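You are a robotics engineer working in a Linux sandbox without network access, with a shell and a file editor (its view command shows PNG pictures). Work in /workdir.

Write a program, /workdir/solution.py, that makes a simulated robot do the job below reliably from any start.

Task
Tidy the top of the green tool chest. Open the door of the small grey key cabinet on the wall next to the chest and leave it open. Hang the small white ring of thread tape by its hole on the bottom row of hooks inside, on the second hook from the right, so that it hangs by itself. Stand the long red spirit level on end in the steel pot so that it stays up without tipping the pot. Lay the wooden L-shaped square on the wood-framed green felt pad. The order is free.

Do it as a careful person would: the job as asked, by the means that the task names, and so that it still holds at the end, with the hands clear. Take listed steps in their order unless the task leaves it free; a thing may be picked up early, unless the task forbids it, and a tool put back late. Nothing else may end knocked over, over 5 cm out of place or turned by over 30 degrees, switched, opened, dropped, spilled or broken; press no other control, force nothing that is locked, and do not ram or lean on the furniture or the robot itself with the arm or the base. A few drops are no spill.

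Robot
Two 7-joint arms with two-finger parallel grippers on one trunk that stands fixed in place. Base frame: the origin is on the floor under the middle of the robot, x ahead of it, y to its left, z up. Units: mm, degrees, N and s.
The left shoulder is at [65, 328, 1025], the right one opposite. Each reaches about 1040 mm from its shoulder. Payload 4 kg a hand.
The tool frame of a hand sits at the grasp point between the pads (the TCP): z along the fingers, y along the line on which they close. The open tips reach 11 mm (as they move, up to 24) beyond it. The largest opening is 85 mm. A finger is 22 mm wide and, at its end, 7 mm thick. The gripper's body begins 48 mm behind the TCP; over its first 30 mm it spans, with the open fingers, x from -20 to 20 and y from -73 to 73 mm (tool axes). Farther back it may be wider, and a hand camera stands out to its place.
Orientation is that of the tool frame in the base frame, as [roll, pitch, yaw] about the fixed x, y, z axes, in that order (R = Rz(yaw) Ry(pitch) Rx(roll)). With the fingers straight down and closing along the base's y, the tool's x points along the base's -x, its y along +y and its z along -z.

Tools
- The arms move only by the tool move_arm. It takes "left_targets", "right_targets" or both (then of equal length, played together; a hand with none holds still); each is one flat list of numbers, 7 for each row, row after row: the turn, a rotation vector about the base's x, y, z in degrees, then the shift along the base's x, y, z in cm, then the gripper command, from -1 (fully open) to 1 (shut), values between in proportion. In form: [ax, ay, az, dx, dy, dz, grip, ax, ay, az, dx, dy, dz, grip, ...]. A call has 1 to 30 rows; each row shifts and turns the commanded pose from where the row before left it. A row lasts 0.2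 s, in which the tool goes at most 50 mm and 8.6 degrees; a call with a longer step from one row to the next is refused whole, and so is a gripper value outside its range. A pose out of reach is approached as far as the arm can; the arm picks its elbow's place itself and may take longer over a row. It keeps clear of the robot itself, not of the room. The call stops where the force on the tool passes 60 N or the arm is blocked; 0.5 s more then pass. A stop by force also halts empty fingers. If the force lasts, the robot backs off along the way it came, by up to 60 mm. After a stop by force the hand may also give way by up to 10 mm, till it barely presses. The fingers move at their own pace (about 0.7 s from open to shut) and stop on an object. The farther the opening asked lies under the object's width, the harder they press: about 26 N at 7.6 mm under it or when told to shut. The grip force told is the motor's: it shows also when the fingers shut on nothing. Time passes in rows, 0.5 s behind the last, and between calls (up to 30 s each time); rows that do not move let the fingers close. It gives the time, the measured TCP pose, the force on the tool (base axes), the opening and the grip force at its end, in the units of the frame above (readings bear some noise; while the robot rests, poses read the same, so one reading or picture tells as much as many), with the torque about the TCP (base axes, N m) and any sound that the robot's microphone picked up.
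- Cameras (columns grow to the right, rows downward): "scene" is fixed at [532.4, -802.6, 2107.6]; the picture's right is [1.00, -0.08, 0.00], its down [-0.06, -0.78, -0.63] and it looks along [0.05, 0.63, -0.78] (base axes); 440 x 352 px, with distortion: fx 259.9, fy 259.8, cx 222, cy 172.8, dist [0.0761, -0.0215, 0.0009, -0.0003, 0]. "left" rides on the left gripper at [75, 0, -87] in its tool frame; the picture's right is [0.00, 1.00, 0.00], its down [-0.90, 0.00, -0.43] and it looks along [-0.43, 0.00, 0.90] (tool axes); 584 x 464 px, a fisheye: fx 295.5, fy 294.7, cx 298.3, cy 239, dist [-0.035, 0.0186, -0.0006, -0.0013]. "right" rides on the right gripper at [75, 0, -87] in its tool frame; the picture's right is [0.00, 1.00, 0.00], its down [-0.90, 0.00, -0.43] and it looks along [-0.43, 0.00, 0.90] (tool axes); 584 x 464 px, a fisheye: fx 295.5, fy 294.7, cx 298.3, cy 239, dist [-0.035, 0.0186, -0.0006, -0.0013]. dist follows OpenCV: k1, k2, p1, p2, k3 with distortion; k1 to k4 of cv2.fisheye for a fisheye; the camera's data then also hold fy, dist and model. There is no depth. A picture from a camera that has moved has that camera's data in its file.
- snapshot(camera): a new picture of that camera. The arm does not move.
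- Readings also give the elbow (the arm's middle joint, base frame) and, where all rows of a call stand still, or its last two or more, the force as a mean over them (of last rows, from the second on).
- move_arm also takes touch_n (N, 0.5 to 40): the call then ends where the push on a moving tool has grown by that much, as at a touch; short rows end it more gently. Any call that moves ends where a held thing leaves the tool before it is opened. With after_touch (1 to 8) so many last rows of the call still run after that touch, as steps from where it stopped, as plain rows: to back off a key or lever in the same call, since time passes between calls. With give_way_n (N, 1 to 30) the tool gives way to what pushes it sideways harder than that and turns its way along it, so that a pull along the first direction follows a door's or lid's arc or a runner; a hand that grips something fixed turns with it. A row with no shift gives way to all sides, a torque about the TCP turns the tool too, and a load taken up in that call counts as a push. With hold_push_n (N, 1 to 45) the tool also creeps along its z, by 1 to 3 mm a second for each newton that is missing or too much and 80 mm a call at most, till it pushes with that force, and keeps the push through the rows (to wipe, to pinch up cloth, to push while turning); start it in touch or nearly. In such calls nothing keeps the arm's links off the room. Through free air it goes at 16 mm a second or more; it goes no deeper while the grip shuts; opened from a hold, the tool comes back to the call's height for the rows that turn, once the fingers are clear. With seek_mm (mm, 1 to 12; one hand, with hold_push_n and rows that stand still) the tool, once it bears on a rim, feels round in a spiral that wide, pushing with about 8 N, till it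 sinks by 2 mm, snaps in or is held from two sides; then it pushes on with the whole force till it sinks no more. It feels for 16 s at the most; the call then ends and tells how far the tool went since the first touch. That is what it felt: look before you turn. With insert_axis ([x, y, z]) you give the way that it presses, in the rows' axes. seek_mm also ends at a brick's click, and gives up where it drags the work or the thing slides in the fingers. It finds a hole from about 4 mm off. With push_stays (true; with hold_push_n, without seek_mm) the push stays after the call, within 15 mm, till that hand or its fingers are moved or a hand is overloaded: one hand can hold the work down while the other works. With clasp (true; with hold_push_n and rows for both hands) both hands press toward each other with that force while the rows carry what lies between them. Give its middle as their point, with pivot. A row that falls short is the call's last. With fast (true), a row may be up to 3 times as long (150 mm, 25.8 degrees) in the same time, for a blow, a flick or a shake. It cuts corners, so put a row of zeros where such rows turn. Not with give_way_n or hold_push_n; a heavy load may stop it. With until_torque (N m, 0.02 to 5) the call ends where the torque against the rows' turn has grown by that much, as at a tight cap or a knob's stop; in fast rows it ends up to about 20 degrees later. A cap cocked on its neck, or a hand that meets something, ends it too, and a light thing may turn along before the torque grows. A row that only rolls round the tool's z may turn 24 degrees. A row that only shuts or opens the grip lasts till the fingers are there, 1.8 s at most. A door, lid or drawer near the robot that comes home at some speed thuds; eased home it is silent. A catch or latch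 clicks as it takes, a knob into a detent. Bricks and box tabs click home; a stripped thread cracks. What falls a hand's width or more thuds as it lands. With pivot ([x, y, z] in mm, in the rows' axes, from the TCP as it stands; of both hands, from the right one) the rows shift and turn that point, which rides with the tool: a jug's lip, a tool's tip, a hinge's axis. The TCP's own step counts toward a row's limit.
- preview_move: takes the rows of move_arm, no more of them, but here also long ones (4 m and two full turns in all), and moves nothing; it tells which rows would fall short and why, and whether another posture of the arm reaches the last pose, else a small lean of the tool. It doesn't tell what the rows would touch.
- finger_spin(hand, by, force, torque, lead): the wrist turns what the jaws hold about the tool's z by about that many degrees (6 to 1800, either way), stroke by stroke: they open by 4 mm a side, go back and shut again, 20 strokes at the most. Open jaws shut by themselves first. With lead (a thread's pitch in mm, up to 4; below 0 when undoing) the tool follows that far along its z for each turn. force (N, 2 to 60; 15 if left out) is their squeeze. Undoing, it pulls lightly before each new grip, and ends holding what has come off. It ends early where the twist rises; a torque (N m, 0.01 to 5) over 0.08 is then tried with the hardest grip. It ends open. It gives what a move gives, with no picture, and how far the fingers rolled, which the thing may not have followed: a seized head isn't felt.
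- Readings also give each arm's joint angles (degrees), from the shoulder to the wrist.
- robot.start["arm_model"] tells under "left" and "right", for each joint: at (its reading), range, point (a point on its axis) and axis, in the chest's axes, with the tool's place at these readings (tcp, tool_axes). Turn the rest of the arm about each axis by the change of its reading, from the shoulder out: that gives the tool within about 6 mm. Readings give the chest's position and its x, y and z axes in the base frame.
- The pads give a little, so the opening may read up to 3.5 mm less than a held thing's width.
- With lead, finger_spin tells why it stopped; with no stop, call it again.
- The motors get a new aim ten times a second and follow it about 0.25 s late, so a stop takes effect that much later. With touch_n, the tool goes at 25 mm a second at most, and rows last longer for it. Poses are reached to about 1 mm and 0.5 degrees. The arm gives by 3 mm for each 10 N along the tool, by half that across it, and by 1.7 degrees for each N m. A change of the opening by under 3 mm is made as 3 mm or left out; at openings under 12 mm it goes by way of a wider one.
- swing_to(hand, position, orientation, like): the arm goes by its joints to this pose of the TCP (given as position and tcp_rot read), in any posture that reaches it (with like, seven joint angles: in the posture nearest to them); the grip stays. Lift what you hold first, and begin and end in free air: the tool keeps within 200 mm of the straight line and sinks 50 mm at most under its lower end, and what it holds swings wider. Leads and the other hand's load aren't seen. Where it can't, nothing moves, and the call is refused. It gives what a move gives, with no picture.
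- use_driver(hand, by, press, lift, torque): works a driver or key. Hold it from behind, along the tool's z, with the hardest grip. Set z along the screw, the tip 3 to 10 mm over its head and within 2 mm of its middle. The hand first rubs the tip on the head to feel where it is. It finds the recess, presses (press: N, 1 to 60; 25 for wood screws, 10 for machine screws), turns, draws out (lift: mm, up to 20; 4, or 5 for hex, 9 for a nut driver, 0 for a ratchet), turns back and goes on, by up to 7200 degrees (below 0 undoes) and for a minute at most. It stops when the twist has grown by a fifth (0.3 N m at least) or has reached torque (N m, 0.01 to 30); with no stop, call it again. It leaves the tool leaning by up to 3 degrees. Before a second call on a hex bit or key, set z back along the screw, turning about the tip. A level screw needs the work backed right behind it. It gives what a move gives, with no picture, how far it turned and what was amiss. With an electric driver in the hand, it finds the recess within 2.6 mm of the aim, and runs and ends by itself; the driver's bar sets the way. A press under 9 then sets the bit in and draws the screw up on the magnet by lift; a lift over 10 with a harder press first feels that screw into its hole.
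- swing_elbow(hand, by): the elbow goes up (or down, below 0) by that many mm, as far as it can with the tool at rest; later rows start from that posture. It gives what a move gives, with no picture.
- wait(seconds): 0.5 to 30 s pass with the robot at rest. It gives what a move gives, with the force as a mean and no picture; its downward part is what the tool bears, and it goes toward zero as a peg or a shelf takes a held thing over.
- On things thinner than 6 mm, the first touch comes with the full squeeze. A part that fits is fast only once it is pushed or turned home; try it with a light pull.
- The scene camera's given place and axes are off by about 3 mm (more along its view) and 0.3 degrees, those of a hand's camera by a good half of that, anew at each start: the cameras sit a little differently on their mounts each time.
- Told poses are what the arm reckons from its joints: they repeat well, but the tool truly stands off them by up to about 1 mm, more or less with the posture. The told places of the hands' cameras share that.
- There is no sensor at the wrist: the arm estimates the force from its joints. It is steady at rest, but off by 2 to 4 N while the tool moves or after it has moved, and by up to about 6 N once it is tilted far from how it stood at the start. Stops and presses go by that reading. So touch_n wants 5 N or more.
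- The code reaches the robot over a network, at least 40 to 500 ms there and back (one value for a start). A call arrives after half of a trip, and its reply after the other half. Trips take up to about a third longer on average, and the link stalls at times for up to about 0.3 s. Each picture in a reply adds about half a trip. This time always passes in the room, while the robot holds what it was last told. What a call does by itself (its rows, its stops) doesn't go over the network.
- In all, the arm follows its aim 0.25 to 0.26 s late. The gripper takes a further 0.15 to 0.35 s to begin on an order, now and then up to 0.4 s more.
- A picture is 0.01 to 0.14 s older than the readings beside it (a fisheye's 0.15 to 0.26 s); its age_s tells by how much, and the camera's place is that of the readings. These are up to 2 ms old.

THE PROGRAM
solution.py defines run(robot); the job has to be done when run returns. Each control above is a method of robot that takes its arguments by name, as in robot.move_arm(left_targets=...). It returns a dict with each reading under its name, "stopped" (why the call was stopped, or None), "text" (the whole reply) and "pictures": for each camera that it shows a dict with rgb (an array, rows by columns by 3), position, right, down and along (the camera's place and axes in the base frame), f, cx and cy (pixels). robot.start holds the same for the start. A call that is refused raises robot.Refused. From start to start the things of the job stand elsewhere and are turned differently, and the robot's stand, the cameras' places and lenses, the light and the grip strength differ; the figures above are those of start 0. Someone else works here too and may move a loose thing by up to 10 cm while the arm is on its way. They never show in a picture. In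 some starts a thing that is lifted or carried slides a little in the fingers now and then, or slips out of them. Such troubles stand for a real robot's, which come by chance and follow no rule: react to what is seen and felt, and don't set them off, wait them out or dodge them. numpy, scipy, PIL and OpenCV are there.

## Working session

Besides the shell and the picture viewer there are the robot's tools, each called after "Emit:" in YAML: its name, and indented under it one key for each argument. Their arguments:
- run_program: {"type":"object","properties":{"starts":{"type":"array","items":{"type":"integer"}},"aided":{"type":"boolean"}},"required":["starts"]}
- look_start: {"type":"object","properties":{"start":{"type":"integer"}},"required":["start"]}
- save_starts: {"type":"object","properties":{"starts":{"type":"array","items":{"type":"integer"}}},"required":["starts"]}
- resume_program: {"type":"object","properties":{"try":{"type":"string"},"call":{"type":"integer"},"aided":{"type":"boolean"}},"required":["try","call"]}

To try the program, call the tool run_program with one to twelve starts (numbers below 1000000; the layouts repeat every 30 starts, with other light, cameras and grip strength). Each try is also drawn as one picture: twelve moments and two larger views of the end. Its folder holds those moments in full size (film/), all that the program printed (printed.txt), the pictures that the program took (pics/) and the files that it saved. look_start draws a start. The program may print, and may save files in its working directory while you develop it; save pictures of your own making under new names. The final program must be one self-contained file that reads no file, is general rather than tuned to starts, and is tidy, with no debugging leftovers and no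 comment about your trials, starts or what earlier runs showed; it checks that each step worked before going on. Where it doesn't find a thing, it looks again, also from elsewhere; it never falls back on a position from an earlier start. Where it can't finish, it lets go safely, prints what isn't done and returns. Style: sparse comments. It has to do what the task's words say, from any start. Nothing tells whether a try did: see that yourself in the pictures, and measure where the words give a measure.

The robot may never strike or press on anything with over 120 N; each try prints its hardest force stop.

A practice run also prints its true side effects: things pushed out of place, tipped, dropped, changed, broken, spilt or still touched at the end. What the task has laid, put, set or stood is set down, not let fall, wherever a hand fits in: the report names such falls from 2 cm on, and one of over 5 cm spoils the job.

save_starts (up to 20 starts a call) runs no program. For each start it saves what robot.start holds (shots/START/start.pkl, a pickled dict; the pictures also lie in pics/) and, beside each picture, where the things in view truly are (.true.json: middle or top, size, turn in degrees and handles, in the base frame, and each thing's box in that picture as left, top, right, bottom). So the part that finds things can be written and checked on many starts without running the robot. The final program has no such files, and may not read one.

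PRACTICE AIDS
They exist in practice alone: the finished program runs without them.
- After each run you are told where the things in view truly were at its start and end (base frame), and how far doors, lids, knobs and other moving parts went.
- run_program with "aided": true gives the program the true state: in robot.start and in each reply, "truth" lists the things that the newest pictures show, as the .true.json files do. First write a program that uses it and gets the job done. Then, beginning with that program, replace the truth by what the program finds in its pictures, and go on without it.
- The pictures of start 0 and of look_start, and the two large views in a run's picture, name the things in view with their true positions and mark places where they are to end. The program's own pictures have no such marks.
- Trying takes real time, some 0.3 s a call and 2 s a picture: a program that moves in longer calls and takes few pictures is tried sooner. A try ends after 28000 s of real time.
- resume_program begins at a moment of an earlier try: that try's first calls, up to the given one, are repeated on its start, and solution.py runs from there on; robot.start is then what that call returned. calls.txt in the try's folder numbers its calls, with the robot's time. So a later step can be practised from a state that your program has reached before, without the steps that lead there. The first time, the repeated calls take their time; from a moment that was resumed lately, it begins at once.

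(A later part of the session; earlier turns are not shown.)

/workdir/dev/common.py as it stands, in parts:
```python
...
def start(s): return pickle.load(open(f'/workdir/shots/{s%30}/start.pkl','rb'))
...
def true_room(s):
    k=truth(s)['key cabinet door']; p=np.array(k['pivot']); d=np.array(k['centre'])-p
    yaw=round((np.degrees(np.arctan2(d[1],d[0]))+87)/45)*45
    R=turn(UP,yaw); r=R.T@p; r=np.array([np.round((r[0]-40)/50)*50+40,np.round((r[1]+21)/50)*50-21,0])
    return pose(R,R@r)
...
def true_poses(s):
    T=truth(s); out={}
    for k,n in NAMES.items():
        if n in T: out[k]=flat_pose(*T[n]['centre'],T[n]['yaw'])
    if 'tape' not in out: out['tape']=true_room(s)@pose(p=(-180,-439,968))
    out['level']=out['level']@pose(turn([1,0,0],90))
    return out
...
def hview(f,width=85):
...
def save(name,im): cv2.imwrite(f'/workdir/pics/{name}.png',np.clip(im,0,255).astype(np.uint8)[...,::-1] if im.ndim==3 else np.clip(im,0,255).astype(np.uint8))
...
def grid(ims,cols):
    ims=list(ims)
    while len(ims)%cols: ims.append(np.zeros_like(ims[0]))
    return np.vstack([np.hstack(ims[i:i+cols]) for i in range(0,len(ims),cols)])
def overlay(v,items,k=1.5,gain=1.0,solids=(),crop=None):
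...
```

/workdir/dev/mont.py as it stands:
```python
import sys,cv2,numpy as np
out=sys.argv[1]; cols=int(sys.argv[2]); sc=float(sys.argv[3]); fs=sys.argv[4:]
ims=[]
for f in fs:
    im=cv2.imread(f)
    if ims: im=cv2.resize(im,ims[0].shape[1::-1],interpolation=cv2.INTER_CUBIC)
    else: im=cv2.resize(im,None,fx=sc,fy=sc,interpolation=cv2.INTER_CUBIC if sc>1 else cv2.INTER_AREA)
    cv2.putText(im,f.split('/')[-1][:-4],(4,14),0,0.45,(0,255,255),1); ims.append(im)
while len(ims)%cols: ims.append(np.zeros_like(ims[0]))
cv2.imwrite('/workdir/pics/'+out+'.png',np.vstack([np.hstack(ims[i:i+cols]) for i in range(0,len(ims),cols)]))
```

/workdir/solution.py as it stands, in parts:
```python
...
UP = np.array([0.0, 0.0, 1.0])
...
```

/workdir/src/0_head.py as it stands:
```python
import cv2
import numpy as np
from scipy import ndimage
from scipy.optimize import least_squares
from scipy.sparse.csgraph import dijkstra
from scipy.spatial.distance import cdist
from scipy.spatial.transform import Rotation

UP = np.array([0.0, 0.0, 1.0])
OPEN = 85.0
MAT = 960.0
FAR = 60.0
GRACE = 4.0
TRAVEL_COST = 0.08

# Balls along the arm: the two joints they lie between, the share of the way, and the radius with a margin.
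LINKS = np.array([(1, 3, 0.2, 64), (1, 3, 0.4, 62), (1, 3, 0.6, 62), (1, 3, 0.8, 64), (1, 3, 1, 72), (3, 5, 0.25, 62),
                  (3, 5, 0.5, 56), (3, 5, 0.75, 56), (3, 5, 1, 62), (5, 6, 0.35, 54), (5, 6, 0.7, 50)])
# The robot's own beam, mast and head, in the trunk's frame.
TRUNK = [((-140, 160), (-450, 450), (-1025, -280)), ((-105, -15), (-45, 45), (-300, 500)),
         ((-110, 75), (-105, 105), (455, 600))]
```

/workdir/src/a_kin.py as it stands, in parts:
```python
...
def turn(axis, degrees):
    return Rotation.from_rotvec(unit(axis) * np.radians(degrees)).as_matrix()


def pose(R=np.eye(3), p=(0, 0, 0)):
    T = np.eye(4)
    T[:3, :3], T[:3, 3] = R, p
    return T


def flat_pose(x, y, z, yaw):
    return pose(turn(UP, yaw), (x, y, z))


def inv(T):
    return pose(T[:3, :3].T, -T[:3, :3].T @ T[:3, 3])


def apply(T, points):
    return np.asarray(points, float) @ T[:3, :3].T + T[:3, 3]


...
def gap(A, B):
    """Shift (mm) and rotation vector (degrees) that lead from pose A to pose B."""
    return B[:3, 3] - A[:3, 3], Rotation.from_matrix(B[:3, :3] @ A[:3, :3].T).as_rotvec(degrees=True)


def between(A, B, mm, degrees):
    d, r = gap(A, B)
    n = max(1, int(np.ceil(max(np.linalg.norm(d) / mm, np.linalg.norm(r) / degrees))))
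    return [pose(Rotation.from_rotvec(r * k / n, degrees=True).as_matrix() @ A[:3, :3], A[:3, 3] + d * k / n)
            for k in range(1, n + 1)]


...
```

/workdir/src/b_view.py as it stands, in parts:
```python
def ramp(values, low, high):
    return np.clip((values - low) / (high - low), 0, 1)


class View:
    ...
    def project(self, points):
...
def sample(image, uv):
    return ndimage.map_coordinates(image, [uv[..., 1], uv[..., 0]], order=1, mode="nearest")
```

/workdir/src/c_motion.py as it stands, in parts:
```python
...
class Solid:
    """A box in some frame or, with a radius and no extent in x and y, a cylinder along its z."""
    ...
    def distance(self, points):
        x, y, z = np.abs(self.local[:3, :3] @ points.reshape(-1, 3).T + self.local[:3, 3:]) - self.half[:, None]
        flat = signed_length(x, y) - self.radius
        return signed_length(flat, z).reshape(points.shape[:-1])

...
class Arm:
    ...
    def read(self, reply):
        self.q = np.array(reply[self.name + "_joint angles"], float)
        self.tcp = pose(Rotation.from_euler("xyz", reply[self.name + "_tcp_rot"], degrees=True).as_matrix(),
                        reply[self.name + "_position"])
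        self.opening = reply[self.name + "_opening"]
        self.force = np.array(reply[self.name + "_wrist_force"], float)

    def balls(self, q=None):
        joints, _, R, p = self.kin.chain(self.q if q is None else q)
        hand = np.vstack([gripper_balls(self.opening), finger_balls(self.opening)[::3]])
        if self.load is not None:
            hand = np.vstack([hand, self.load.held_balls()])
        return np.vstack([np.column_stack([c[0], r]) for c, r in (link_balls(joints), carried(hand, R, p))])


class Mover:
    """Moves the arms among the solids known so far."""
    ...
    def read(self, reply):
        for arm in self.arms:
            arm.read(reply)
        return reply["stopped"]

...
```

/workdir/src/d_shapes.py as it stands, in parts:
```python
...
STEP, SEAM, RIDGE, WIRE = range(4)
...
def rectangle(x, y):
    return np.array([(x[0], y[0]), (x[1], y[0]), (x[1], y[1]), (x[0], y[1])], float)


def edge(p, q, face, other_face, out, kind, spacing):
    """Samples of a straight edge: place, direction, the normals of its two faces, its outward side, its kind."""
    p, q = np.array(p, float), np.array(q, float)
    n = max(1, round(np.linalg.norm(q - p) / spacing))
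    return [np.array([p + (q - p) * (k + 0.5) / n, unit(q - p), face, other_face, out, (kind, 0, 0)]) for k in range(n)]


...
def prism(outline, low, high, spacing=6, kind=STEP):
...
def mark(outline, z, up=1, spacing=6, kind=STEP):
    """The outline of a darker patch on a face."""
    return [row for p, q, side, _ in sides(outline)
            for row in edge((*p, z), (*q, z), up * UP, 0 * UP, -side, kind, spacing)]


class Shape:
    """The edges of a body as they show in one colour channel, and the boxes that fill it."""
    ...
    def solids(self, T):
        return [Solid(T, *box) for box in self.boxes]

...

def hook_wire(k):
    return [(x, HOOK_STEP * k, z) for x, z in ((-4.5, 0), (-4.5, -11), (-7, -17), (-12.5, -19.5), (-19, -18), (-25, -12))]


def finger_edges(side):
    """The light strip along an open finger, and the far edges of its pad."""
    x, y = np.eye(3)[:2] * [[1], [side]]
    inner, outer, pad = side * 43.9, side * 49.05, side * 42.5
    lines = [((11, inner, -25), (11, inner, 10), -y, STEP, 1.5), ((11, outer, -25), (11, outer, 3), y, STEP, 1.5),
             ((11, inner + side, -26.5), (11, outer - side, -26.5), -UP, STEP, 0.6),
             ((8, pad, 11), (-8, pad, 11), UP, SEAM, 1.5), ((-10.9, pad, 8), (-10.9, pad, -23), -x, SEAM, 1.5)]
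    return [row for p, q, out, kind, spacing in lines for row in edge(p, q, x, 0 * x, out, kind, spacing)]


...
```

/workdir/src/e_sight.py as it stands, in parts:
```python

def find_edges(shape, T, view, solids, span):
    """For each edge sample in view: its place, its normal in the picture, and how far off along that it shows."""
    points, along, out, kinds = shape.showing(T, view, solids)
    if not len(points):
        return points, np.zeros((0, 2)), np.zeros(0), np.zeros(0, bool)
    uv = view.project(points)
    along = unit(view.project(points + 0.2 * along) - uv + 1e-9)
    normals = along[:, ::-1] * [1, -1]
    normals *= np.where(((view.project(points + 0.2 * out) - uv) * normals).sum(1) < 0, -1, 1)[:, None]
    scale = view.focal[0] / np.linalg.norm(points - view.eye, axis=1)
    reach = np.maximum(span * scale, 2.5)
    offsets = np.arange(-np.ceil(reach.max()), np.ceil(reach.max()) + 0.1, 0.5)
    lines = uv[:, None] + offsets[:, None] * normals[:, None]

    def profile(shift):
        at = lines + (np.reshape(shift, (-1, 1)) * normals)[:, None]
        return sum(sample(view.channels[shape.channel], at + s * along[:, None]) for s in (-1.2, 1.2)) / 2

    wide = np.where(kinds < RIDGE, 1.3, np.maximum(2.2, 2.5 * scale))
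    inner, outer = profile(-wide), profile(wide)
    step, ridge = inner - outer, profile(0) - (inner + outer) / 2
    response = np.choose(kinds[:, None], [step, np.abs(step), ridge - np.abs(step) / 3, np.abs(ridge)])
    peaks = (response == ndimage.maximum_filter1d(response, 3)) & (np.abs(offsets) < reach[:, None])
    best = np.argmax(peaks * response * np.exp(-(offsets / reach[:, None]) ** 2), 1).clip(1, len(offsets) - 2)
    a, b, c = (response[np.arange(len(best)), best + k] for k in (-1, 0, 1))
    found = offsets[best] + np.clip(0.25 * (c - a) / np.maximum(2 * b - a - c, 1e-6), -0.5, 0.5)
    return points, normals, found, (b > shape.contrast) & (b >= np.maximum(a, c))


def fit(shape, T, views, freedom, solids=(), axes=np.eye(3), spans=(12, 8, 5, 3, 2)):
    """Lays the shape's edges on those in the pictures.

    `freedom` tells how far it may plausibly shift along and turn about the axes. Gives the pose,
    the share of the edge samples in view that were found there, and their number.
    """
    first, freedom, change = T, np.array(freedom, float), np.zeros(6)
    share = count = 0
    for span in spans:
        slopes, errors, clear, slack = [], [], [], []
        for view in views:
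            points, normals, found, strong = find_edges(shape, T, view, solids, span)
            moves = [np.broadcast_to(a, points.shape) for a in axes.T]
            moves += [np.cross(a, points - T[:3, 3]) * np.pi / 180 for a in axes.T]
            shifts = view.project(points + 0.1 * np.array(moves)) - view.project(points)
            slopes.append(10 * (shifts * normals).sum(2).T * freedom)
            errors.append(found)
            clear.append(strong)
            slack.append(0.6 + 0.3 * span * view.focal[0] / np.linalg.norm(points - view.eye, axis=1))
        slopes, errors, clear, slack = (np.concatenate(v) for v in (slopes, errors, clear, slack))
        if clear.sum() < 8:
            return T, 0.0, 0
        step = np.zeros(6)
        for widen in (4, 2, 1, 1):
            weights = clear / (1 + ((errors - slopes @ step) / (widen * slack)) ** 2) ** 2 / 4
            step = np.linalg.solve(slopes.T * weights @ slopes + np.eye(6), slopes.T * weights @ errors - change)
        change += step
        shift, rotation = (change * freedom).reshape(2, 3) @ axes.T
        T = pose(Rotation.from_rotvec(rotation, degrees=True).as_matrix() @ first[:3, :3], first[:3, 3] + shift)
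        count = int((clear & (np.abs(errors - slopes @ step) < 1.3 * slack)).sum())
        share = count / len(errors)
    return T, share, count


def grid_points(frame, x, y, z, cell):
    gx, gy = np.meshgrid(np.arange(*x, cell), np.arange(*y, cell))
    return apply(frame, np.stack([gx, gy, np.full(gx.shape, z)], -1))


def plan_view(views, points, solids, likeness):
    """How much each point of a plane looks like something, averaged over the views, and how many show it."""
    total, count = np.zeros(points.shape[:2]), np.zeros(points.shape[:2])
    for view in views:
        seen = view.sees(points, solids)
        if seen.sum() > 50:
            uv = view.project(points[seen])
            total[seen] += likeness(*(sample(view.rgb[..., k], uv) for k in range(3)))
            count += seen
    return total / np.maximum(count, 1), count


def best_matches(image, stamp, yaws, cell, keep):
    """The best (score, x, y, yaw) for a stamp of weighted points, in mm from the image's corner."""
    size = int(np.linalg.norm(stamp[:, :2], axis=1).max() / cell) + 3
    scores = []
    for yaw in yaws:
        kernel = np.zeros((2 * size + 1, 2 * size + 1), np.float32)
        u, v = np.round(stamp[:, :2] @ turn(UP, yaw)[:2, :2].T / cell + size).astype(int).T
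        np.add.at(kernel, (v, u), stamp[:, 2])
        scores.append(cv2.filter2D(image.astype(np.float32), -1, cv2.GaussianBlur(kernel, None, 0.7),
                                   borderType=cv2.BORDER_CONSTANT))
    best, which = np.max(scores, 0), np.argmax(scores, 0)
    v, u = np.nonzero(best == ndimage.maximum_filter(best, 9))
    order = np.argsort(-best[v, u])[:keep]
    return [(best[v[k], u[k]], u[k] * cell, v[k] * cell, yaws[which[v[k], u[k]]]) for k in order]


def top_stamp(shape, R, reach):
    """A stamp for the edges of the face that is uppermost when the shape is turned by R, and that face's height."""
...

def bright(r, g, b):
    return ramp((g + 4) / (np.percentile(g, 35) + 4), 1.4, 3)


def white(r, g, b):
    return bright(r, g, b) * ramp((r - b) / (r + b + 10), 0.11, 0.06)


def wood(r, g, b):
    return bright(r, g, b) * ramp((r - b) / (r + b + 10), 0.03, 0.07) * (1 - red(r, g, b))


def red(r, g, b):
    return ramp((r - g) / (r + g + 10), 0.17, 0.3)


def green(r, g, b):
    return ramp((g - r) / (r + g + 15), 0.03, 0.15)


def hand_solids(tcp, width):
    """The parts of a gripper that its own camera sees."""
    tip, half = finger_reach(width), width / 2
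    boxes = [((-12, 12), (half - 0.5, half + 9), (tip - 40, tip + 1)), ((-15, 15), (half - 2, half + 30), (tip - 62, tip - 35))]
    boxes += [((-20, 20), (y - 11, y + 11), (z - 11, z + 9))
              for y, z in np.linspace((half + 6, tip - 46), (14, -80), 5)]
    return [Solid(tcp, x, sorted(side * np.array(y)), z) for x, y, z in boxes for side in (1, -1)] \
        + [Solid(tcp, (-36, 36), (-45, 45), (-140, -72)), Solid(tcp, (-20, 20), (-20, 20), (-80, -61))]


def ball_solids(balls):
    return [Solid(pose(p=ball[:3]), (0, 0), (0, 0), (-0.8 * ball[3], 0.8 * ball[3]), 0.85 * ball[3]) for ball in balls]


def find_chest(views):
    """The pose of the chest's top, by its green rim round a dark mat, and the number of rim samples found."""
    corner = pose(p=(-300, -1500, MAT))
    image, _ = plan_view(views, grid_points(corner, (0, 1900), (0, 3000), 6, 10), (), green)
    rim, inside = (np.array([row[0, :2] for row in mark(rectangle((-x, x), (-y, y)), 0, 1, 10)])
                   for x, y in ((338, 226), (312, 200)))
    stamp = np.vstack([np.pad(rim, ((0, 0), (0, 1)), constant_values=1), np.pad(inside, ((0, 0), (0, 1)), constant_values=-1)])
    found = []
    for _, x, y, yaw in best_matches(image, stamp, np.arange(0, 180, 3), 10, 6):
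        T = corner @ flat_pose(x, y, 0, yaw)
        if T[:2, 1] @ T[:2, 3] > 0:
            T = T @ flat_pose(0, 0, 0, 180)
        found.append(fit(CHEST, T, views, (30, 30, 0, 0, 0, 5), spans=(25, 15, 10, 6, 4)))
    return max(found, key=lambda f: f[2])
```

```bash
cd /workdir && python - <<'E'
s=open('src/e_sight.py').read()
i=s.index('def find_chest')
s=s[:i]+'''def find_chest(views):
    """The pose of the chest's top, by its green rim round a dark mat, and the share of that rim that was found."""
    corner = pose(p=(-300, -1500, MAT))
    image, _ = plan_view(views, grid_points(corner, (0, 1900), (0, 3000), 6, 10), (), lambda r, g, b: green(r, g, b) + 0.2 * ramp(g / np.median(g), 0.4, 0.9))
    rim = np.array([row[0] for row in mark(rectangle((-338, 338), (-226, 226)), 1, 1, 10)])
    inside = grid_points(np.eye(4), (-310, 311), (-200, 201), -1, 20).reshape(-1, 3)
    stamp = np.vstack([rim / [1, 1, len(rim)], inside / [1, 1, len(inside) / 2]])
    found = []
    for _, x, y, yaw in best_matches(image, stamp, np.arange(0, 180, 3), 10, 6):
        T = corner @ flat_pose(x, y, 0, yaw)
        if T[:2, 1] @ T[:2, 3] > 0:
            T = T @ flat_pose(0, 0, 0, 180)
        fits = [fit(CHEST, T, [view], (30, 30, 0, 0, 0, 5), spans=(25, 15, 10, 6, 4)) for view in views]
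        found.append((sum(share * count for _, share, count in fits), max(fits, key=lambda f: f[1] * f[2])[0],_))
    found.sort(key=lambda f: -f[0])
    return found
'''
open('src/e_sight.py','w').write(s)
E
cat > dev/t15.py <<'E'
exec(open('/workdir/dev/common.py').read())
class Rb: pass
ims=[]
for s in range(30):
    r=Rb(); r.start=start(s); m=Mover(r); t=time.time()
    V=[hview(f'/workdir/shots/{s}/pics/000_{c}') for c in ('left','right','scene')]
    V[2].blockers=[x for a in m.arms for x in ball_solids(a.balls())]+m.solids['trunk']
    out=f'{s}'
    for sc,T,c in find_chest(V)[:3]:
        d,rr=gap(true_room(s)@pose(p=(-391,-559,960)),T); out+=f' | {sc:.0f} c{c:.2f} {d[:2].round()} {rr[2]:.1f}'
    print(out)
E
python dev/t15.py; python dev/mont.py m0 4 1 shots/{3,7,10,16,17,19,27,11}/pics/000_scene.png
```

```text
0 | 225 c0.42 [-1.  7.] -0.2 | 85 c0.15 [   1. -158.] 89.9 | 71 c0.27 [-100.  -92.] 0.2
1 | 264 c0.67 [ 3. -7.] 0.2 | 47 c0.20 [   3. -165.] 90.1 | 41 c0.17 [161.  -6.] 90.1
2 | 195 c0.47 [12. -5.] -0.0 | 59 c0.29 [-104. -121.] -0.1 | 52 c0.07 [   9. -161.] 89.8
3 | 71 c0.18 [ 1. -2.] -0.7 | 34 c0.09 [ -25. -183.] 89.2 | 4 c0.08 [-86. -87.] -0.7
4 | 211 c0.46 [6. 0.] -0.1 | 83 c0.27 [-133.    1.] -0.1 | 48 c0.13 [-106. -112.] 89.7
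5 | 277 c0.65 [ 0. -4.] 0.0 | 74 c0.21 [   2. -159.] 90.0 | 66 c0.09 [-157.   -0.] 89.9
6 | 137 c0.33 [2. 0.] 0.2 | 74 c0.24 [-104.   -0.] 0.3 | 21 c0.11 [  84. -563.] 89.9
7 | 192 c0.49 [-11.  -2.] 0.1 | 62 c0.14 [102. 109.] 90.0 | 35 c0.18 [ 113. -111.] 89.9
8 | 184 c0.57 [3. 7.] -0.3 | 50 c0.12 [   5. -149.] 90.2 | 26 c0.09 [160.   3.] 89.8
9 | 260 c0.50 [10.  7.] -0.2 | 63 c0.14 [   3. -156.] 90.2 | 57 c0.08 [ 11. 165.] 89.7
10 | 204 c0.36 [-8. 10.] 0.2 | 60 c0.09 [ -8. 168.] 90.2 | 56 c0.17 [-122. -105.] 0.2
11 | 189 c0.56 [  8. -17.] -0.1 | 77 c0.08 [-147.  -20.] 89.8 | 40 c0.13 [   2. -156.] 90.0
12 | 171 c0.49 [ 4. -3.] 0.0 | 78 c0.10 [-154.   -3.] 90.0 | 44 c0.17 [ -1. 153.] 89.9
13 | 199 c0.42 [5. 6.] -0.0 | 74 c0.24 [-82. -80.] 0.0 | 69 c0.08 [162.   6.] 89.9
14 | 162 c0.41 [-3. -7.] -0.1 | 35 c0.26 [-151. -155.] -0.1 | 26 c0.10 [   1. -156.] 90.0
15 | 231 c0.54 [10. -2.] -0.3 | 82 c0.14 [   0. -157.] 89.9 | 56 c0.28 [-86. -98.] -0.3
16 | 72 c0.15 [2. 0.] -0.1 | 28 c0.11 [ -22. -182.] 89.8 | 11 c0.07 [-560.   77.] -0.5
17 | 157 c0.50 [14. -5.] 0.5 | 83 c0.19 [   3. -158.] 89.9 | 64 c0.11 [-140.  -11.] 90.4
18 | 216 c0.51 [5. 5.] -0.2 | 81 c0.15 [   2. -158.] 89.9 | 74 c0.31 [-71. -71.] -0.0
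19 | 188 c0.61 [14. 10.] -0.4 | 67 c0.43 [ 14. -34.] -0.4 | 42 c0.15 [127. 120.] 89.5
20 | 174 c0.58 [ 5. 10.] 0.1 | 48 c0.14 [   8. -146.] 90.4 | 34 c0.12 [-10. 161.] 93.5
21 | 166 c0.42 [-4.  5.] 0.2 | 54 c0.08 [ -5. 163.] 90.3 | 49 c0.27 [-128. -120.] 0.2
22 | 200 c0.45 [6. 0.] 0.2 | 52 c0.09 [-151.    1.] 90.3 | 47 c0.11 [   7. -155.] 90.8
23 | 154 c0.28 [12. -2.] -0.3 | 47 c0.23 [-160.   -2.] -0.1 | 22 c0.09 [ -49. -113.] 89.7
24 | 302 c0.66 [-3. -5.] 0.2 | 74 c0.19 [   3. -155.] 90.2 | 64 c0.42 [-81. -84.] 0.3
25 | 275 c0.68 [ 3. -6.] 0.2 | 62 c0.20 [   4. -164.] 90.1 | 38 c0.14 [160.  -6.] 90.1
26 | 170 c0.53 [-4.  5.] 0.2 | 75 c0.10 [-162.    8.] 90.4 | 43 c0.12 [   2. -155.] 90.2
27 | 116 c0.48 [-5.  3.] -0.2 | 28 c0.11 [-114. -111.] 89.8 | 25 c0.11 [-114.  118.] 90.4
28 | 205 c0.40 [5. 1.] -0.2 | 65 c0.08 [162.  -0.] 90.0 | 51 c0.27 [ -97. -100.] -0.2
29 | 173 c0.50 [ 2. 11.] -0.3 | 59 c0.08 [  0. 166.] 90.0 | 56 c0.24 [-130. -121.] 0.0
```

View /workdir/pics/m0.png

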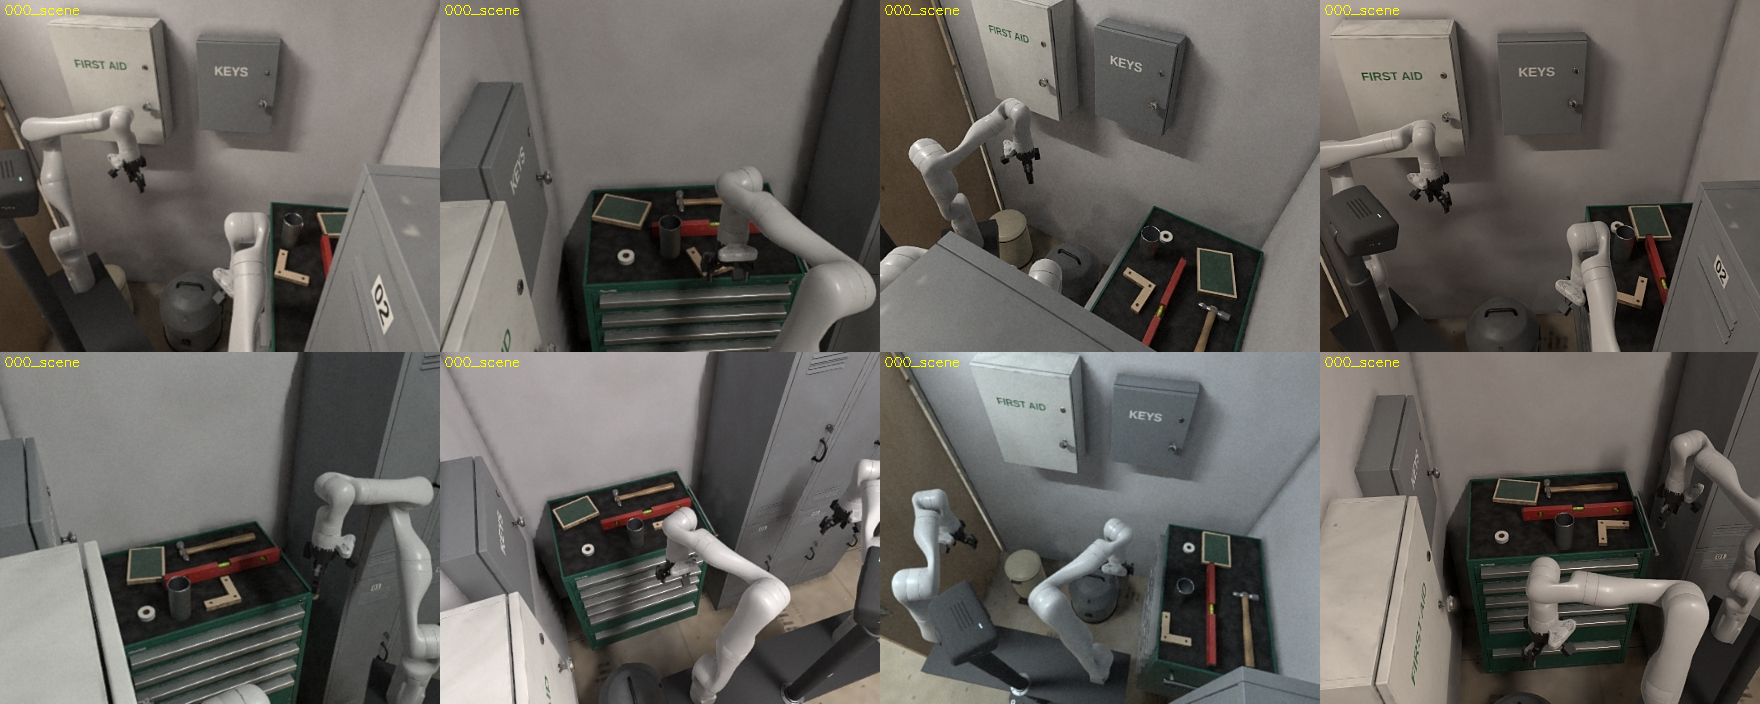

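```bash
cd /workdir && python - <<'E'
s=open('src/e_sight.py').read()
i=s.index('def find_chest')
s=s[:i]+'''def green_or_lit(r, g, b):
    return green(r, g, b) + 0.2 * ramp(g / np.median(g), 0.4, 0.9)


def find_chest(views):
    """The pose of the chest's top, by its green rim round a dark mat, and whether it is beyond doubt."""
    corner = pose(p=(-300, -1500, MAT))
    image, _ = plan_view(views, grid_points(corner, (0, 1900), (0, 3000), 6, 10), (), green_or_lit)
    rim = np.array([row[0] for row in mark(rectangle((-338, 338), (-226, 226)), 1, 1, 10)])
    inside = grid_points(np.eye(4), (-310, 311), (-200, 201), -1, 20).reshape(-1, 3)
    stamp = np.vstack([rim / [1, 1, len(rim)], inside / [1, 1, len(inside) / 2]])
    found = []
    for x, y, yaw in best_matches(image, stamp, np.arange(0, 180, 3), 10, 6):
        T = corner @ flat_pose(x, y, 0, yaw)
        if T[:2, 1] @ T[:2, 3] > 0:
            T = T @ flat_pose(0, 0, 0, 180)
        fits = [fit(CHEST, T, [view], (30, 30, 0, 0, 0, 5), spans=(25, 15, 10, 6, 4)) for view in views]
        found.append((sum(f.merit for f in fits), max(fits, key=lambda f: f.merit).pose))
    merit, best = max(found, key=lambda f: f[0])
    rival = max([m for m, T in found if not close(T, best, 60, 10)], default=0)
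    return best, merit > max(110, 1.5 * rival)


def find_on_chest(thing, chest, views, solids):
    """The best fit of a thing that lies anywhere on the chest's mat."""
    best = Fit(None, 0.0, 0)
    for R in thing.rests:
        stamp, height = top_stamp(thing.shape, R, 4)
        points = grid_points(chest, (-380, 380), (-270, 270), 2 * height, 2.5)
        image, _ = plan_view(views, points, solids, thing.likeness)
        for x, y, yaw in best_matches(image, stamp, thing.yaws, 2.5, 5):
            T = chest @ flat_pose(x - 380, y - 270, height, yaw) @ pose(R)
            found = fit(thing.shape, T, views, (20, 20, 1, 0, 0, 10 * (len(thing.yaws) > 1)), solids)
            best = max(best, found, key=lambda f: f.merit)
    return best


def find_clutter(chest, views, solids):
    """Low boxes round whatever else lies on the mat."""
    points = grid_points(chest, (-320, 320), (-208, 208), 15, 4)
    image, _ = plan_view(views, points, solids, bright)
    for solid in solids:
        image[solid.distance(points) < 16] = 0
    mask = cv2.morphologyEx((image > 0.5).astype(np.uint8), cv2.MORPH_OPEN, np.ones((3, 3), np.uint8))
    boxes = []
    for contour in cv2.findContours(mask, cv2.RETR_EXTERNAL, cv2.CHAIN_APPROX_SIMPLE)[0]:
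        (x, y), (w, h), yaw = cv2.minAreaRect(contour)
        if cv2.contourArea(contour) > 25:
            boxes.append(Solid(chest @ flat_pose(4 * x - 320, 4 * y - 208, 0, yaw),
                               (-2 * w - 4, 2 * w + 4), (-2 * h - 4, 2 * h + 4), (0, 32)))
    return boxes
'''
s=s.replace('''    `freedom` tells how far it may plausibly shift along and turn about the axes. Gives the pose,
    the share of the edge samples in view that were found there, and their number.
    """''','''    `freedom` tells how far it may plausibly shift along and turn about the axes.
    """''')
s=s.replace("return T, 0.0, 0","return Fit(first, 0.0, 0)").replace("    return T, share, count\n","    return Fit(T, share, count)\n")
s=s.replace('''

def find_edges(''','''

class Fit(namedtuple("Fit", "pose share count")):
    """A pose, the share of the edge samples in view that were found at it, and their number."""

    @property
    def merit(self):
        return self.share * self.count


def find_edges(''',1)
s=s.replace('"""The best (score, x, y, yaw) for','"""The best (x, y, yaw) for').replace("return [(best[v[k], u[k]], u[k] * cell,","return [(u[k] * cell,")
open('src/e_sight.py','w').write(s)
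s=open('src/0_head.py').read()
s="from collections import namedtuple\n\n"+s
open('src/0_head.py','w').write(s)
s=open('src/a_kin.py').read()
s=s.replace('''def between(''','''def close(A, B, mm, degrees=180):
    shift, rotation = gap(A, B)
    return np.linalg.norm(shift) <= mm and np.linalg.norm(rotation) <= degrees


def between(''')
open('src/a_kin.py','w').write(s)
E
cat > dev/t16.py <<'E'
exec(open('/workdir/dev/common.py').read())
class Th:
    def __init__(s,*a): s.shape,s.likeness,s.yaws,s.rests=a
I=np.eye(3)
TH={'level':Th(LEVEL,red,np.arange(0,180,2),[turn([1,0,0],90),I,turn([1,0,0],180)]),'pot':Th(POT,bright,[0],[I]),'pad':Th(PAD,wood,np.arange(0,180,4),[I]),'square':Th(SQUARE,wood,np.arange(0,360,5),[I]),'tape':Th(TAPE,white,[0],[I])}
for s,run in [(0,'005_start0')]+[(s,f'013_start{s}') for s in (1,4,7,14,19,27)]:
    P=true_poses(s); fs=sorted(glob.glob(f'/workdir/runs/{run}/pics/*.png'))[3:6]; V=[hview(f) for f in fs]
    chest=true_room(s)@pose(p=(-391,-559,960))
    for vs in ([V[0]],[V[1]],[V[2]],V):
        t=time.time(); so=[]; line=f'{s} {len(vs)}'
        for k,th in TH.items():
            f=find_on_chest(th,chest,vs,so)
            if f.pose is None: line+=f' | {k} none'; continue
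            d=np.linalg.norm(gap(f.pose,P[k])[0]); line+=f' | {k} {d:.0f} {f.share:.2f} {f.count}'+(' BAD' if d>5 else '')
            if d<5: so+=th.shape.solids(f.pose)
        cl=find_clutter(chest,vs,so)
        print(line,'%.1fs'%(time.time()-t),[(apply(inv(true_room(s)),inv(c.local)[:3,3])[:2].round().tolist(),(2*c.half[:2]).round().tolist()) for c in cl] if len(vs)>1 else '')
E
python dev/t16.py
```

```text
0 1 | level 2 0.96 206 | pot 332 0.65 11 BAD | pad 2 1.00 137 | square 1 1.00 136 | tape 454 0.30 17 BAD 3.0s 
0 1 | level 1 0.94 144 | pot 173 0.64 9 BAD | pad 1 1.00 141 | square 234 0.32 37 BAD | tape 1 0.63 53 2.8s 
0 1 | level 2 1.00 49 | pot 67 0.23 14 BAD | pad 1 0.99 141 | square 223 0.65 34 BAD | tape 1 0.87 45 2.5s 
0 3 | level 1 0.95 396 | pot 332 0.65 11 BAD | pad 1 0.99 415 | square 1 1.00 152 | tape 1 0.49 108 5.0s [([-521.0, -697.0], [116.0, 316.0])]
1 1 | level 0 0.91 150 | pot 174 0.30 18 BAD | pad 2 1.00 148 | square 281 0.27 34 BAD | tape 660 0.23 19 BAD 2.6s 
1 1 | level 0 1.00 94 | pot 40 0.12 7 BAD | pad 1 1.00 148 | square 366 0.31 40 BAD | tape 1 0.93 78 2.4s 
1 1 | level 1 0.91 187 | pot 292 0.50 8 BAD | pad 2 1.00 146 | square 316 0.32 41 BAD | tape 640 0.24 20 BAD 2.8s 
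1 3 | level 0 0.92 428 | pot none | pad 2 1.00 442 | square 368 0.28 109 BAD | tape 1 0.51 86 5.1s [([-521.0, -699.0], [120.0, 316.0])]
4 1 | level 1 0.92 152 | pot 136 0.30 18 BAD | pad 2 0.98 120 | square 324 0.32 41 BAD | tape 663 0.24 20 BAD 2.7s 
4 1 | level 0 0.93 124 | pot 1 0.82 41 | pad 1 1.00 148 | square 234 0.29 34 BAD | tape 1 0.93 78 2.6s 
4 1 | level 1 0.93 190 | pot 283 0.56 9 BAD | pad 2 1.00 136 | square 1 1.00 106 | tape 4 0.24 20 3.0s 
4 3 | level 1 0.92 470 | pot 254 0.11 8 BAD | pad 2 1.00 403 | square 1 0.79 111 | tape 1 0.60 101 5.4s [([-521.0, -697.0], [116.0, 316.0])]
7 1 | level 1 0.77 121 | pot 165 0.28 17 BAD | pad 2 0.89 132 | square 1 0.79 93 | tape 661 0.19 16 BAD 2.9s 
7 1 | level 2 0.82 107 | pot 1 1.00 40 | pad 1 0.96 142 | square 316 0.31 40 BAD | tape 1 0.93 78 2.7s 
7 1 | level 2 0.83 169 | pot 65 0.22 13 BAD | pad 3 0.85 120 | square 1 0.77 79 | tape 2 0.95 80 3.0s 
7 3 | level 1 0.80 394 | pot 135 0.17 18 BAD | pad 2 0.90 393 | square 1 0.78 172 | tape 1 0.95 159 5.4s [([-523.0, -701.0], [116.0, 320.0])]
14 1 | level 2 0.91 143 | pot 155 0.28 17 BAD | pad 3 0.85 126 | square 2 0.82 84 | tape 647 0.20 17 BAD 2.6s 
14 1 | level 1 0.83 108 | pot 100 0.25 15 BAD | pad 2 1.00 141 | square 329 0.32 41 BAD | tape 1 0.93 78 2.6s 
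14 1 | level 1 0.93 186 | pot 136 0.27 16 BAD | pad 3 0.99 134 | square 89 0.53 64 BAD | tape 2 0.44 37 2.8s 
14 3 | level 1 0.88 432 | pot 155 0.16 17 BAD | pad 2 0.93 393 | square 1 0.87 164 | tape 1 0.70 117 5.2s [([-523.0, -699.0], [120.0, 320.0])]
19 1 | level 0 0.92 152 | pot 1 1.00 60 | pad 1 0.99 146 | square 327 0.32 41 BAD | tape 649 0.20 17 BAD 2.6s 
19 1 | level 1 0.93 129 | pot 49 0.38 11 BAD | pad 1 1.00 148 | square 223 0.30 35 BAD | tape 1 0.96 81 2.6s 
19 1 | level 1 0.93 191 | pot 199 0.50 8 BAD | pad 1 0.99 147 | square 1 1.00 116 | tape 1 0.90 76 2.9s 
19 3 | level 1 0.92 469 | pot 1 1.00 120 | pad 1 0.99 441 | square 1 0.94 168 | tape 1 0.94 158 5.3s [([-521.0, -699.0], [120.0, 316.0])]
27 1 | level 2 0.92 153 | pot 1 1.00 60 | pad 2 0.96 117 | square 338 0.31 40 BAD | tape 644 0.20 17 BAD 2.7s 
27 1 | level 2 0.93 128 | pot 246 0.25 15 BAD | pad 1 1.00 148 | square 284 0.31 37 BAD | tape 1 0.96 81 2.7s 
27 1 | level 2 0.93 191 | pot 154 0.56 9 BAD | pad 2 1.00 136 | square 5 0.74 53 BAD | tape 2 0.94 79 3.0s 
27 3 | level 2 0.92 467 | pot 1 0.98 114 | pad 2 0.99 399 | square 5 0.73 61 BAD | tape 1 0.95 160 5.5s [([-579.0, -363.0], [24.0, 104.0]), ([-523.0, -701.0], [116.0, 320.0])]
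```

```bash
cd /workdir && python - <<'E'
s=open('src/e_sight.py').read()
s=s.replace('''            uv = view.project(points[seen])
            total[seen] += likeness(*(sample(view.rgb[..., k], uv) for k in range(3)))
            count += seen
    return total / np.maximum(count, 1), count
''','''            uv = view.project(points)
            rgb = np.array([sample(view.rgb[..., k], uv) for k in range(3)])
            total += seen * likeness(*rgb / np.percentile(rgb[1, seen], 35))
            count += seen
    return total / np.maximum(count, 1)
''').replace('''"""How much each point of a plane looks like something, averaged over the views, and how many show it."""''','''"""How much each point of a plane looks like something, with colours told relative to the darker ground."""''')
s=s.replace("image, _ = plan_view","image = plan_view")
i=s.index('def bright'); j=s.index('def hand_solids')
s=s[:i]+'''def bright(r, g, b):
    return ramp(g, 1.5, 3.2)


def white(r, g, b):
    return bright(r, g, b) * ramp((r - b) / (r + b), 0.11, 0.06)


def wood(r, g, b):
    return bright(r, g, b) * ramp((r - b) / (r + b + 0.3), 0.03, 0.07) * (1 - red(r, g, b))


def red(r, g, b):
    return ramp((r - g) / (r + g + 0.3), 0.17, 0.3)


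def steel_line(r, g, b):
    return ramp(ndimage.white_tophat(b, 4) / (b + 0.3), 0.08, 0.25)


def green_or_lit(r, g, b):
    return ramp((g - r) / (r + g + 0.25), 0.03, 0.15) + 0.2 * ramp(g, 0.45, 1.0)


'''+s[j:]
i=s.rindex('def green_or_lit'); j=s.index('def find_chest')
s=s[:i]+s[j:]
s=s.replace("(r + b), 0.11","(r + b + 0.1), 0.11")
open('src/e_sight.py','w').write(s)
s=open('src/e_sight.py').read().replace("rgb / np.percentile(rgb[1, seen], 35)","rgb / (np.percentile(rgb[1, seen], 35) + 1)")
open('src/e_sight.py','w').write(s)
E
sed -i "s/Th(POT,bright/Th(POT,steel_line/" dev/t16.py; python dev/t16.py | cut -c1-150
cat > dev/t15.py <<'E'
exec(open('/workdir/dev/common.py').read())
class Rb: pass
for s in range(30):
    r=Rb(); r.start=start(s); m=Mover(r); t=time.time()
    V=[hview(f'/workdir/shots/{s}/pics/000_{c}') for c in ('left','right','scene')]
    V[2].blockers=[x for a in m.arms for x in ball_solids(a.balls())]+m.solids['trunk']
    T,ok=find_chest(V); d,rr=gap(true_room(s)@pose(p=(-391,-559,960)),T); print(s,ok,round(np.linalg.norm(d)),round(rr[2],1),end='; ')
E
python dev/t15.py
```

```text
0 1 | level 2 0.96 206 | pot 2 1.00 60 | pad 2 1.00 137 | square 1 1.00 136 | tape 454 0.30 17 BAD 3.4s 
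0 1 | level 1 0.94 144 | pot 2 0.94 47 | pad 1 1.00 141 | square 223 0.28 36 BAD | tape 1 1.00 46 3.1s 
0 1 | level 2 1.00 49 | pot 131 0.28 17 BAD | pad 1 0.99 141 | square 223 0.65 34 BAD | tape 1 0.87 45 2.8s 
0 3 | level 1 0.95 396 | pot 2 0.97 115 | pad 1 0.99 415 | square 1 1.00 152 | tape 1 0.93 91 5.7s [([-521.0, -697.0], [116.0, 316.0])]
1 1 | level 0 0.91 150 | pot 1 0.86 19 | pad 2 1.00 148 | square 281 0.27 34 BAD | tape 660 0.23 19 BAD 3.1s 
1 1 | level 0 1.00 94 | pot 1 0.98 59 | pad 1 1.00 148 | square 366 0.31 40 BAD | tape 1 0.93 78 2.9s 
1 1 | level 1 0.91 187 | pot 1 0.85 51 | pad 2 1.00 146 | square 316 0.32 41 BAD | tape 640 0.24 20 BAD 3.2s 
1 3 | level 0 0.92 428 | pot 1 0.92 130 | pad 2 1.00 442 | square 223 0.28 102 BAD | tape 1 0.93 78 6.0s [([-521.0, -699.0], [120.0, 316.0])]
4 1 | level 1 0.92 152 | pot 1 1.00 14 | pad 2 0.98 120 | square 324 0.32 41 BAD | tape 663 0.24 20 BAD 3.0s 
4 1 | level 0 0.93 124 | pot 1 0.82 41 | pad 1 1.00 148 | square 327 0.29 37 BAD | tape 1 0.93 78 3.0s 
4 1 | level 1 0.93 190 | pot 1 1.00 60 | pad 2 1.00 136 | square 1 1.00 106 | tape 337 0.15 13 BAD 3.2s 
4 3 | level 1 0.92 470 | pot 1 0.93 117 | pad 2 1.00 403 | square 1 0.79 111 | tape 1 0.93 93 5.9s [([-521.0, -697.0], [116.0, 316.0])]
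7 1 | level 1 0.77 121 | pot 1 1.00 53 | pad 2 0.89 132 | square 1 0.79 93 | tape 661 0.19 16 BAD 2.9s 
7 1 | level 2 0.82 107 | pot 1 1.00 40 | pad 1 0.96 142 | square 227 0.32 38 BAD | tape 1 0.93 78 2.8s 
7 1 | level 2 0.83 169 | pot 1 0.87 52 | pad 3 0.89 120 | square 1 0.77 79 | tape 2 0.95 80 3.1s 
7 3 | level 1 0.80 394 | pot 1 0.95 145 | pad 2 0.91 393 | square 1 0.78 172 | tape 1 0.95 159 5.4s [([-523.0, -701.0], [116.0, 320.0])]
14 1 | level 2 0.91 143 | pot 2 0.83 15 | pad 3 0.85 126 | square 2 0.82 84 | tape 647 0.20 17 BAD 2.8s 
14 1 | level 1 0.83 108 | pot 1 1.00 51 | pad 2 1.00 141 | square 329 0.32 41 BAD | tape 1 0.93 78 2.8s 
14 1 | level 1 0.93 186 | pot 1 0.87 52 | pad 3 0.99 134 | square 89 0.53 64 BAD | tape 2 1.00 26 2.9s 
14 3 | level 1 0.88 432 | pot 1 0.91 117 | pad 2 0.93 393 | square 1 0.87 164 | tape 1 0.95 104 5.7s [([-523.0, -699.0], [120.0, 320.0])]
19 1 | level 0 0.92 152 | pot 1 1.00 60 | pad 1 0.99 146 | square 327 0.32 41 BAD | tape 649 0.20 17 BAD 2.9s 
19 1 | level 1 0.93 129 | pot 235 0.27 16 BAD | pad 1 1.00 148 | square 223 0.30 35 BAD | tape 1 0.96 81 2.8s 
19 1 | level 1 0.93 191 | pot 1 1.00 60 | pad 1 0.99 147 | square 1 1.00 116 | tape 1 0.90 76 3.0s 
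19 3 | level 1 0.92 469 | pot 1 1.00 120 | pad 1 0.99 441 | square 1 0.94 168 | tape 1 0.94 158 5.5s [([-521.0, -697.0], [116.0, 316.0])]
27 1 | level 2 0.92 153 | pot 1 1.00 60 | pad 2 0.96 117 | square 338 0.31 40 BAD | tape 644 0.20 17 BAD 2.8s 
27 1 | level 2 0.93 128 | pot 289 0.27 16 BAD | pad 1 1.00 148 | square 249 0.29 35 BAD | tape 1 0.96 81 2.8s 
27 1 | level 2 0.93 191 | pot 1 0.96 49 | pad 2 1.00 136 | square 5 0.74 53 BAD | tape 2 0.94 79 3.0s 
27 3 | level 2 0.92 467 | pot 1 0.98 114 | pad 2 0.99 399 | square 5 0.73 61 BAD | tape 1 0.95 160 5.3s [([-579.0, -363.0], [24.0, 104.0]), ([-523.0, 
0 True 7 -0.2; 1 True 8 0.2; 2 True 13 -0.0; 3 False 2 -0.7; 4 True 6 -0.1; 5 True 4 0.0; 6 True 2 0.2; 7 True 11 0.1; 8 True 7 -0.3; 9 True 13 -0.2; 10 True 13 0.2; 11 True 19 -0.1; 12 True 5 0.0; 13 True 8 -0.0; 14 True 8 -0.1; 15 True 10 -0.3; 16 False 2 -0.1; 17 True 15 0.5; 18 True 7 -0.2; 19 True 17 -0.4; 20 True 11 0.1; 21 True 7 0.2; 22 True 6 0.2; 23 True 12 -0.3; 24 True 6 0.2; 25 True 7 0.2; 26 True 6 0.2; 27 True 6 -0.2; 28 True 5 -0.2; 29 True 12 -0.3; 
```

```bash
cd /workdir && cp -n runs/011_start0/pics/000_right.* runs/012_start0/pics/; python - <<'E'
s=open('src/d_shapes.py').read()
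i=s.index('def hook_wire'); j=s.index('def finger_edges')
s=s[:i]+'''def rail_edges(z):
    """A rail at this height with its row of wire hooks."""
    front = np.array([-1.0, 0, 0])
    rows = [row for side in (1, -1)
            for row in edge((68.5, -20, z + 10 * side), (68.5, -278, z + 10 * side), front, 0 * front, side * UP, SEAM, 8)]
    for y in HOOKS:
        wire = [(x, y, z + dz) for x, dz in HOOK_WIRE]
        for p, q in zip(wire, wire[1:]):
            rows += edge(p, q, front, 0 * front, (0, 1, 0), WIRE, 1.5)
    return rows


'''+s[j:]
s+='''# The key cabinet's origin is the middle of its hinge; its x points into the wall, its y to the left.
RAILS = (-84, 16, 116)
HOOKS = -44.4 - 52.3 * np.arange(5)
HOOK_WIRE = [(64, -2), (64, -11), (61.5, -17), (56, -19.5), (49.5, -18), (43.5, -12)]
KNOB = np.array([-25, -252.5, -36])
LEAF_BOX = ((0, 16), (-296, -3), (-175, 176))
CASE_BOX = ((19, 80), (-299, 1), (-180, 180))
CASE_WALLS = [((19, 80), (-12, 1), (-180, 180)), ((19, 80), (-299, -286), (-180, 180)),
              ((19, 80), (-299, 1), (-180, -167)), ((19, 80), (-299, 1), (167, 180))]
LEAF = Shape(prism(rectangle(*LEAF_BOX[:2]), *LEAF_BOX[2], 8, SEAM), [LEAF_BOX], contrast=5)
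SHUT_CABINET = Shape([row for box in (LEAF_BOX, CASE_BOX) for row in prism(rectangle(*box[:2]), *box[2], 8) if row[0, 0] < 79],
                     [LEAF_BOX, CASE_BOX], "dark", 5)
HOOK_RAILS = Shape([row for z in RAILS for row in rail_edges(z)], CASE_WALLS, contrast=5)
'''
open('src/d_shapes.py','w').write(s)
E
cat > dev/t17.py <<'E'
exec(open('/workdir/dev/common.py').read())
ims=[]
for s,f in [(0,'005_start0/pics/018_right'),(0,'005_start0/pics/022_right'),(0,'011_start0/pics/013_right'),(0,'011_start0/pics/017_right')]+[(s,sorted(glob.glob(f'/workdir/runs/013_start{s}/pics/*.png'))[6]) for s in (1,4,7,14,19,27)]:
    v=hview(f); C=true_room(s)@pose(p=(0,0,1480))
    r=fit(SHUT_CABINET,C@flat_pose(5,-6,2,0.7),[v],(10,10,3,0,0,1),axes=C[:3,:3]); D=inv(C)@r.pose
    print(s,apply(inv(C),v.eye),'err',apply(D,KNOB)-KNOB,gap(np.eye(4),D)[1][2].round(2),round(r.share,2),r.count)
    if s in(1,7,27): ims.append(overlay(v,[(SHUT_CABINET,r.pose)],1.0))
C=true_room(0)@pose(p=(0,0,1480))
for n in (75,76,80,85,90,96,101,107,114):
    v=hview(f'012_start0/pics/{n:03d}_right')
    r=fit(HOOK_RAILS,C@flat_pose(3,-3,2,0.3),[v],(6,6,4,0,0,0.5),axes=C[:3,:3],spans=(7,5,3,2,1.5,1)); D=inv(C)@r.pose; H=np.array([56,-201.3,-100])
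    print(n,apply(inv(C),v.eye),'err',apply(D,H)-H,gap(np.eye(4),D)[1][2].round(2),round(r.share,2),r.count)
    P,nn,f,ok=find_edges(HOOK_RAILS,r.pose,v,(),3); L=apply(inv(r.pose),P); k=((v.project(P+.1*UP)-v.project(P))*nn).sum(1)*10
    print('   ',[ (np.median((f/k)[m]).round(1).item() if (m:=ok&(abs(L[:,0]-68.5)<.1)&(abs(L[:,2]-z-d)<1)).sum()>5 else None) for z in RAILS for d in (-10,10)])
    if n in(76,80,85,96,101,107): ims.append(overlay(v,[(HOOK_RAILS,r.pose)],1.0))
save('a',grid(ims,3))
E
python dev/t17.py
```

```text
0 [-384.1 -199.5    2. ] err [-7.3 -0.4 -0. ] -0.02 0.57 74
0 [-234.1 -300.2    2.6] err [-3.9 -1.7  0.2] 0.15 0.39 71
0 [-233.6 -300.4    2.3] err [-4.1 -0.5  0. ] 0.19 0.43 78
0 [-216.5 -297.6  -34.9] err [-3.8 -6.6  0.9] 0.57 0.47 58
1 [-347.8 -201.9   -8.5] err [-2.6  0.   1.9] 0.13 0.62 58
4 [-350.4 -199.6   -8.2] err [-3.5  1.1  1.5] 0.24 0.62 59
7 [-352.1 -200.9  -10.5] err [-2.4 -1.7  1.3] 0.2 0.77 58
14 [-355.7 -198.5  -13.1] err [-3.2  0.5  1.8] 0.2 0.76 58
19 [-349.8 -200.    -8.9] err [-2.8  0.6  1.2] -0.06 0.65 61
27 [-350.7 -199.7   -9.8] err [-3.7 -0.4  1.4] 0.09 0.64 58
75 [-154.  -199.5  -87.5] err [-0.2  0.3  1.1] 0.2 0.43 225
    [0.2, -0.1, 2.2, 2.2, None, -0.3]
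76 [-153.9 -199.4  -87.5] err [-0.4  0.5  1.2] 0.13 0.43 229
    [0.2, 0.0, 2.0, 1.3, None, -0.2]
80 [-114.3 -200.8  -87.9] err [-1.2  0.1  1.3] -0.04 0.58 235
    [0.0, -0.1, 1.5, -0.2, None, None]
85 [-113.5  -87.7  -88.4] err [-0.2  0.1  0.6] 0.1 0.53 233
    [0.0, -0.1, 1.4, 1.5, None, -1.1]
90 [-83.3 -98.  -98.6] err [ 0.2 -0.4  1. ] 0.11 0.5 199
    [-0.1, -0.0, 2.6, None, None, -0.4]
96 [-124.2 -261.2  -97.9] err [-1.3 -0.3  1.3] -0.12 0.51 250
    [-0.1, -0.1, 0.9, -0.0, None, -0.8]
101 [-113.3 -150.1    2.6] err [-0.5  0.6  1.2] 0.03 0.57 211
    [0.1, -0.1, 0.7, None, None, None]
107 [-254.1 -331.5    1.5] err [0.4 1.4 2.1] 0.31 0.41 213
    [-0.3, 0.4, 0.3, 1.3, None, 0.1]
114 [-304.2  -99.3 -149.4] err [-1.5  1.8  1.4] 0.08 0.43 225
    [0.0, -0.3, 1.4, 0.7, 2.5, -0.3]
```

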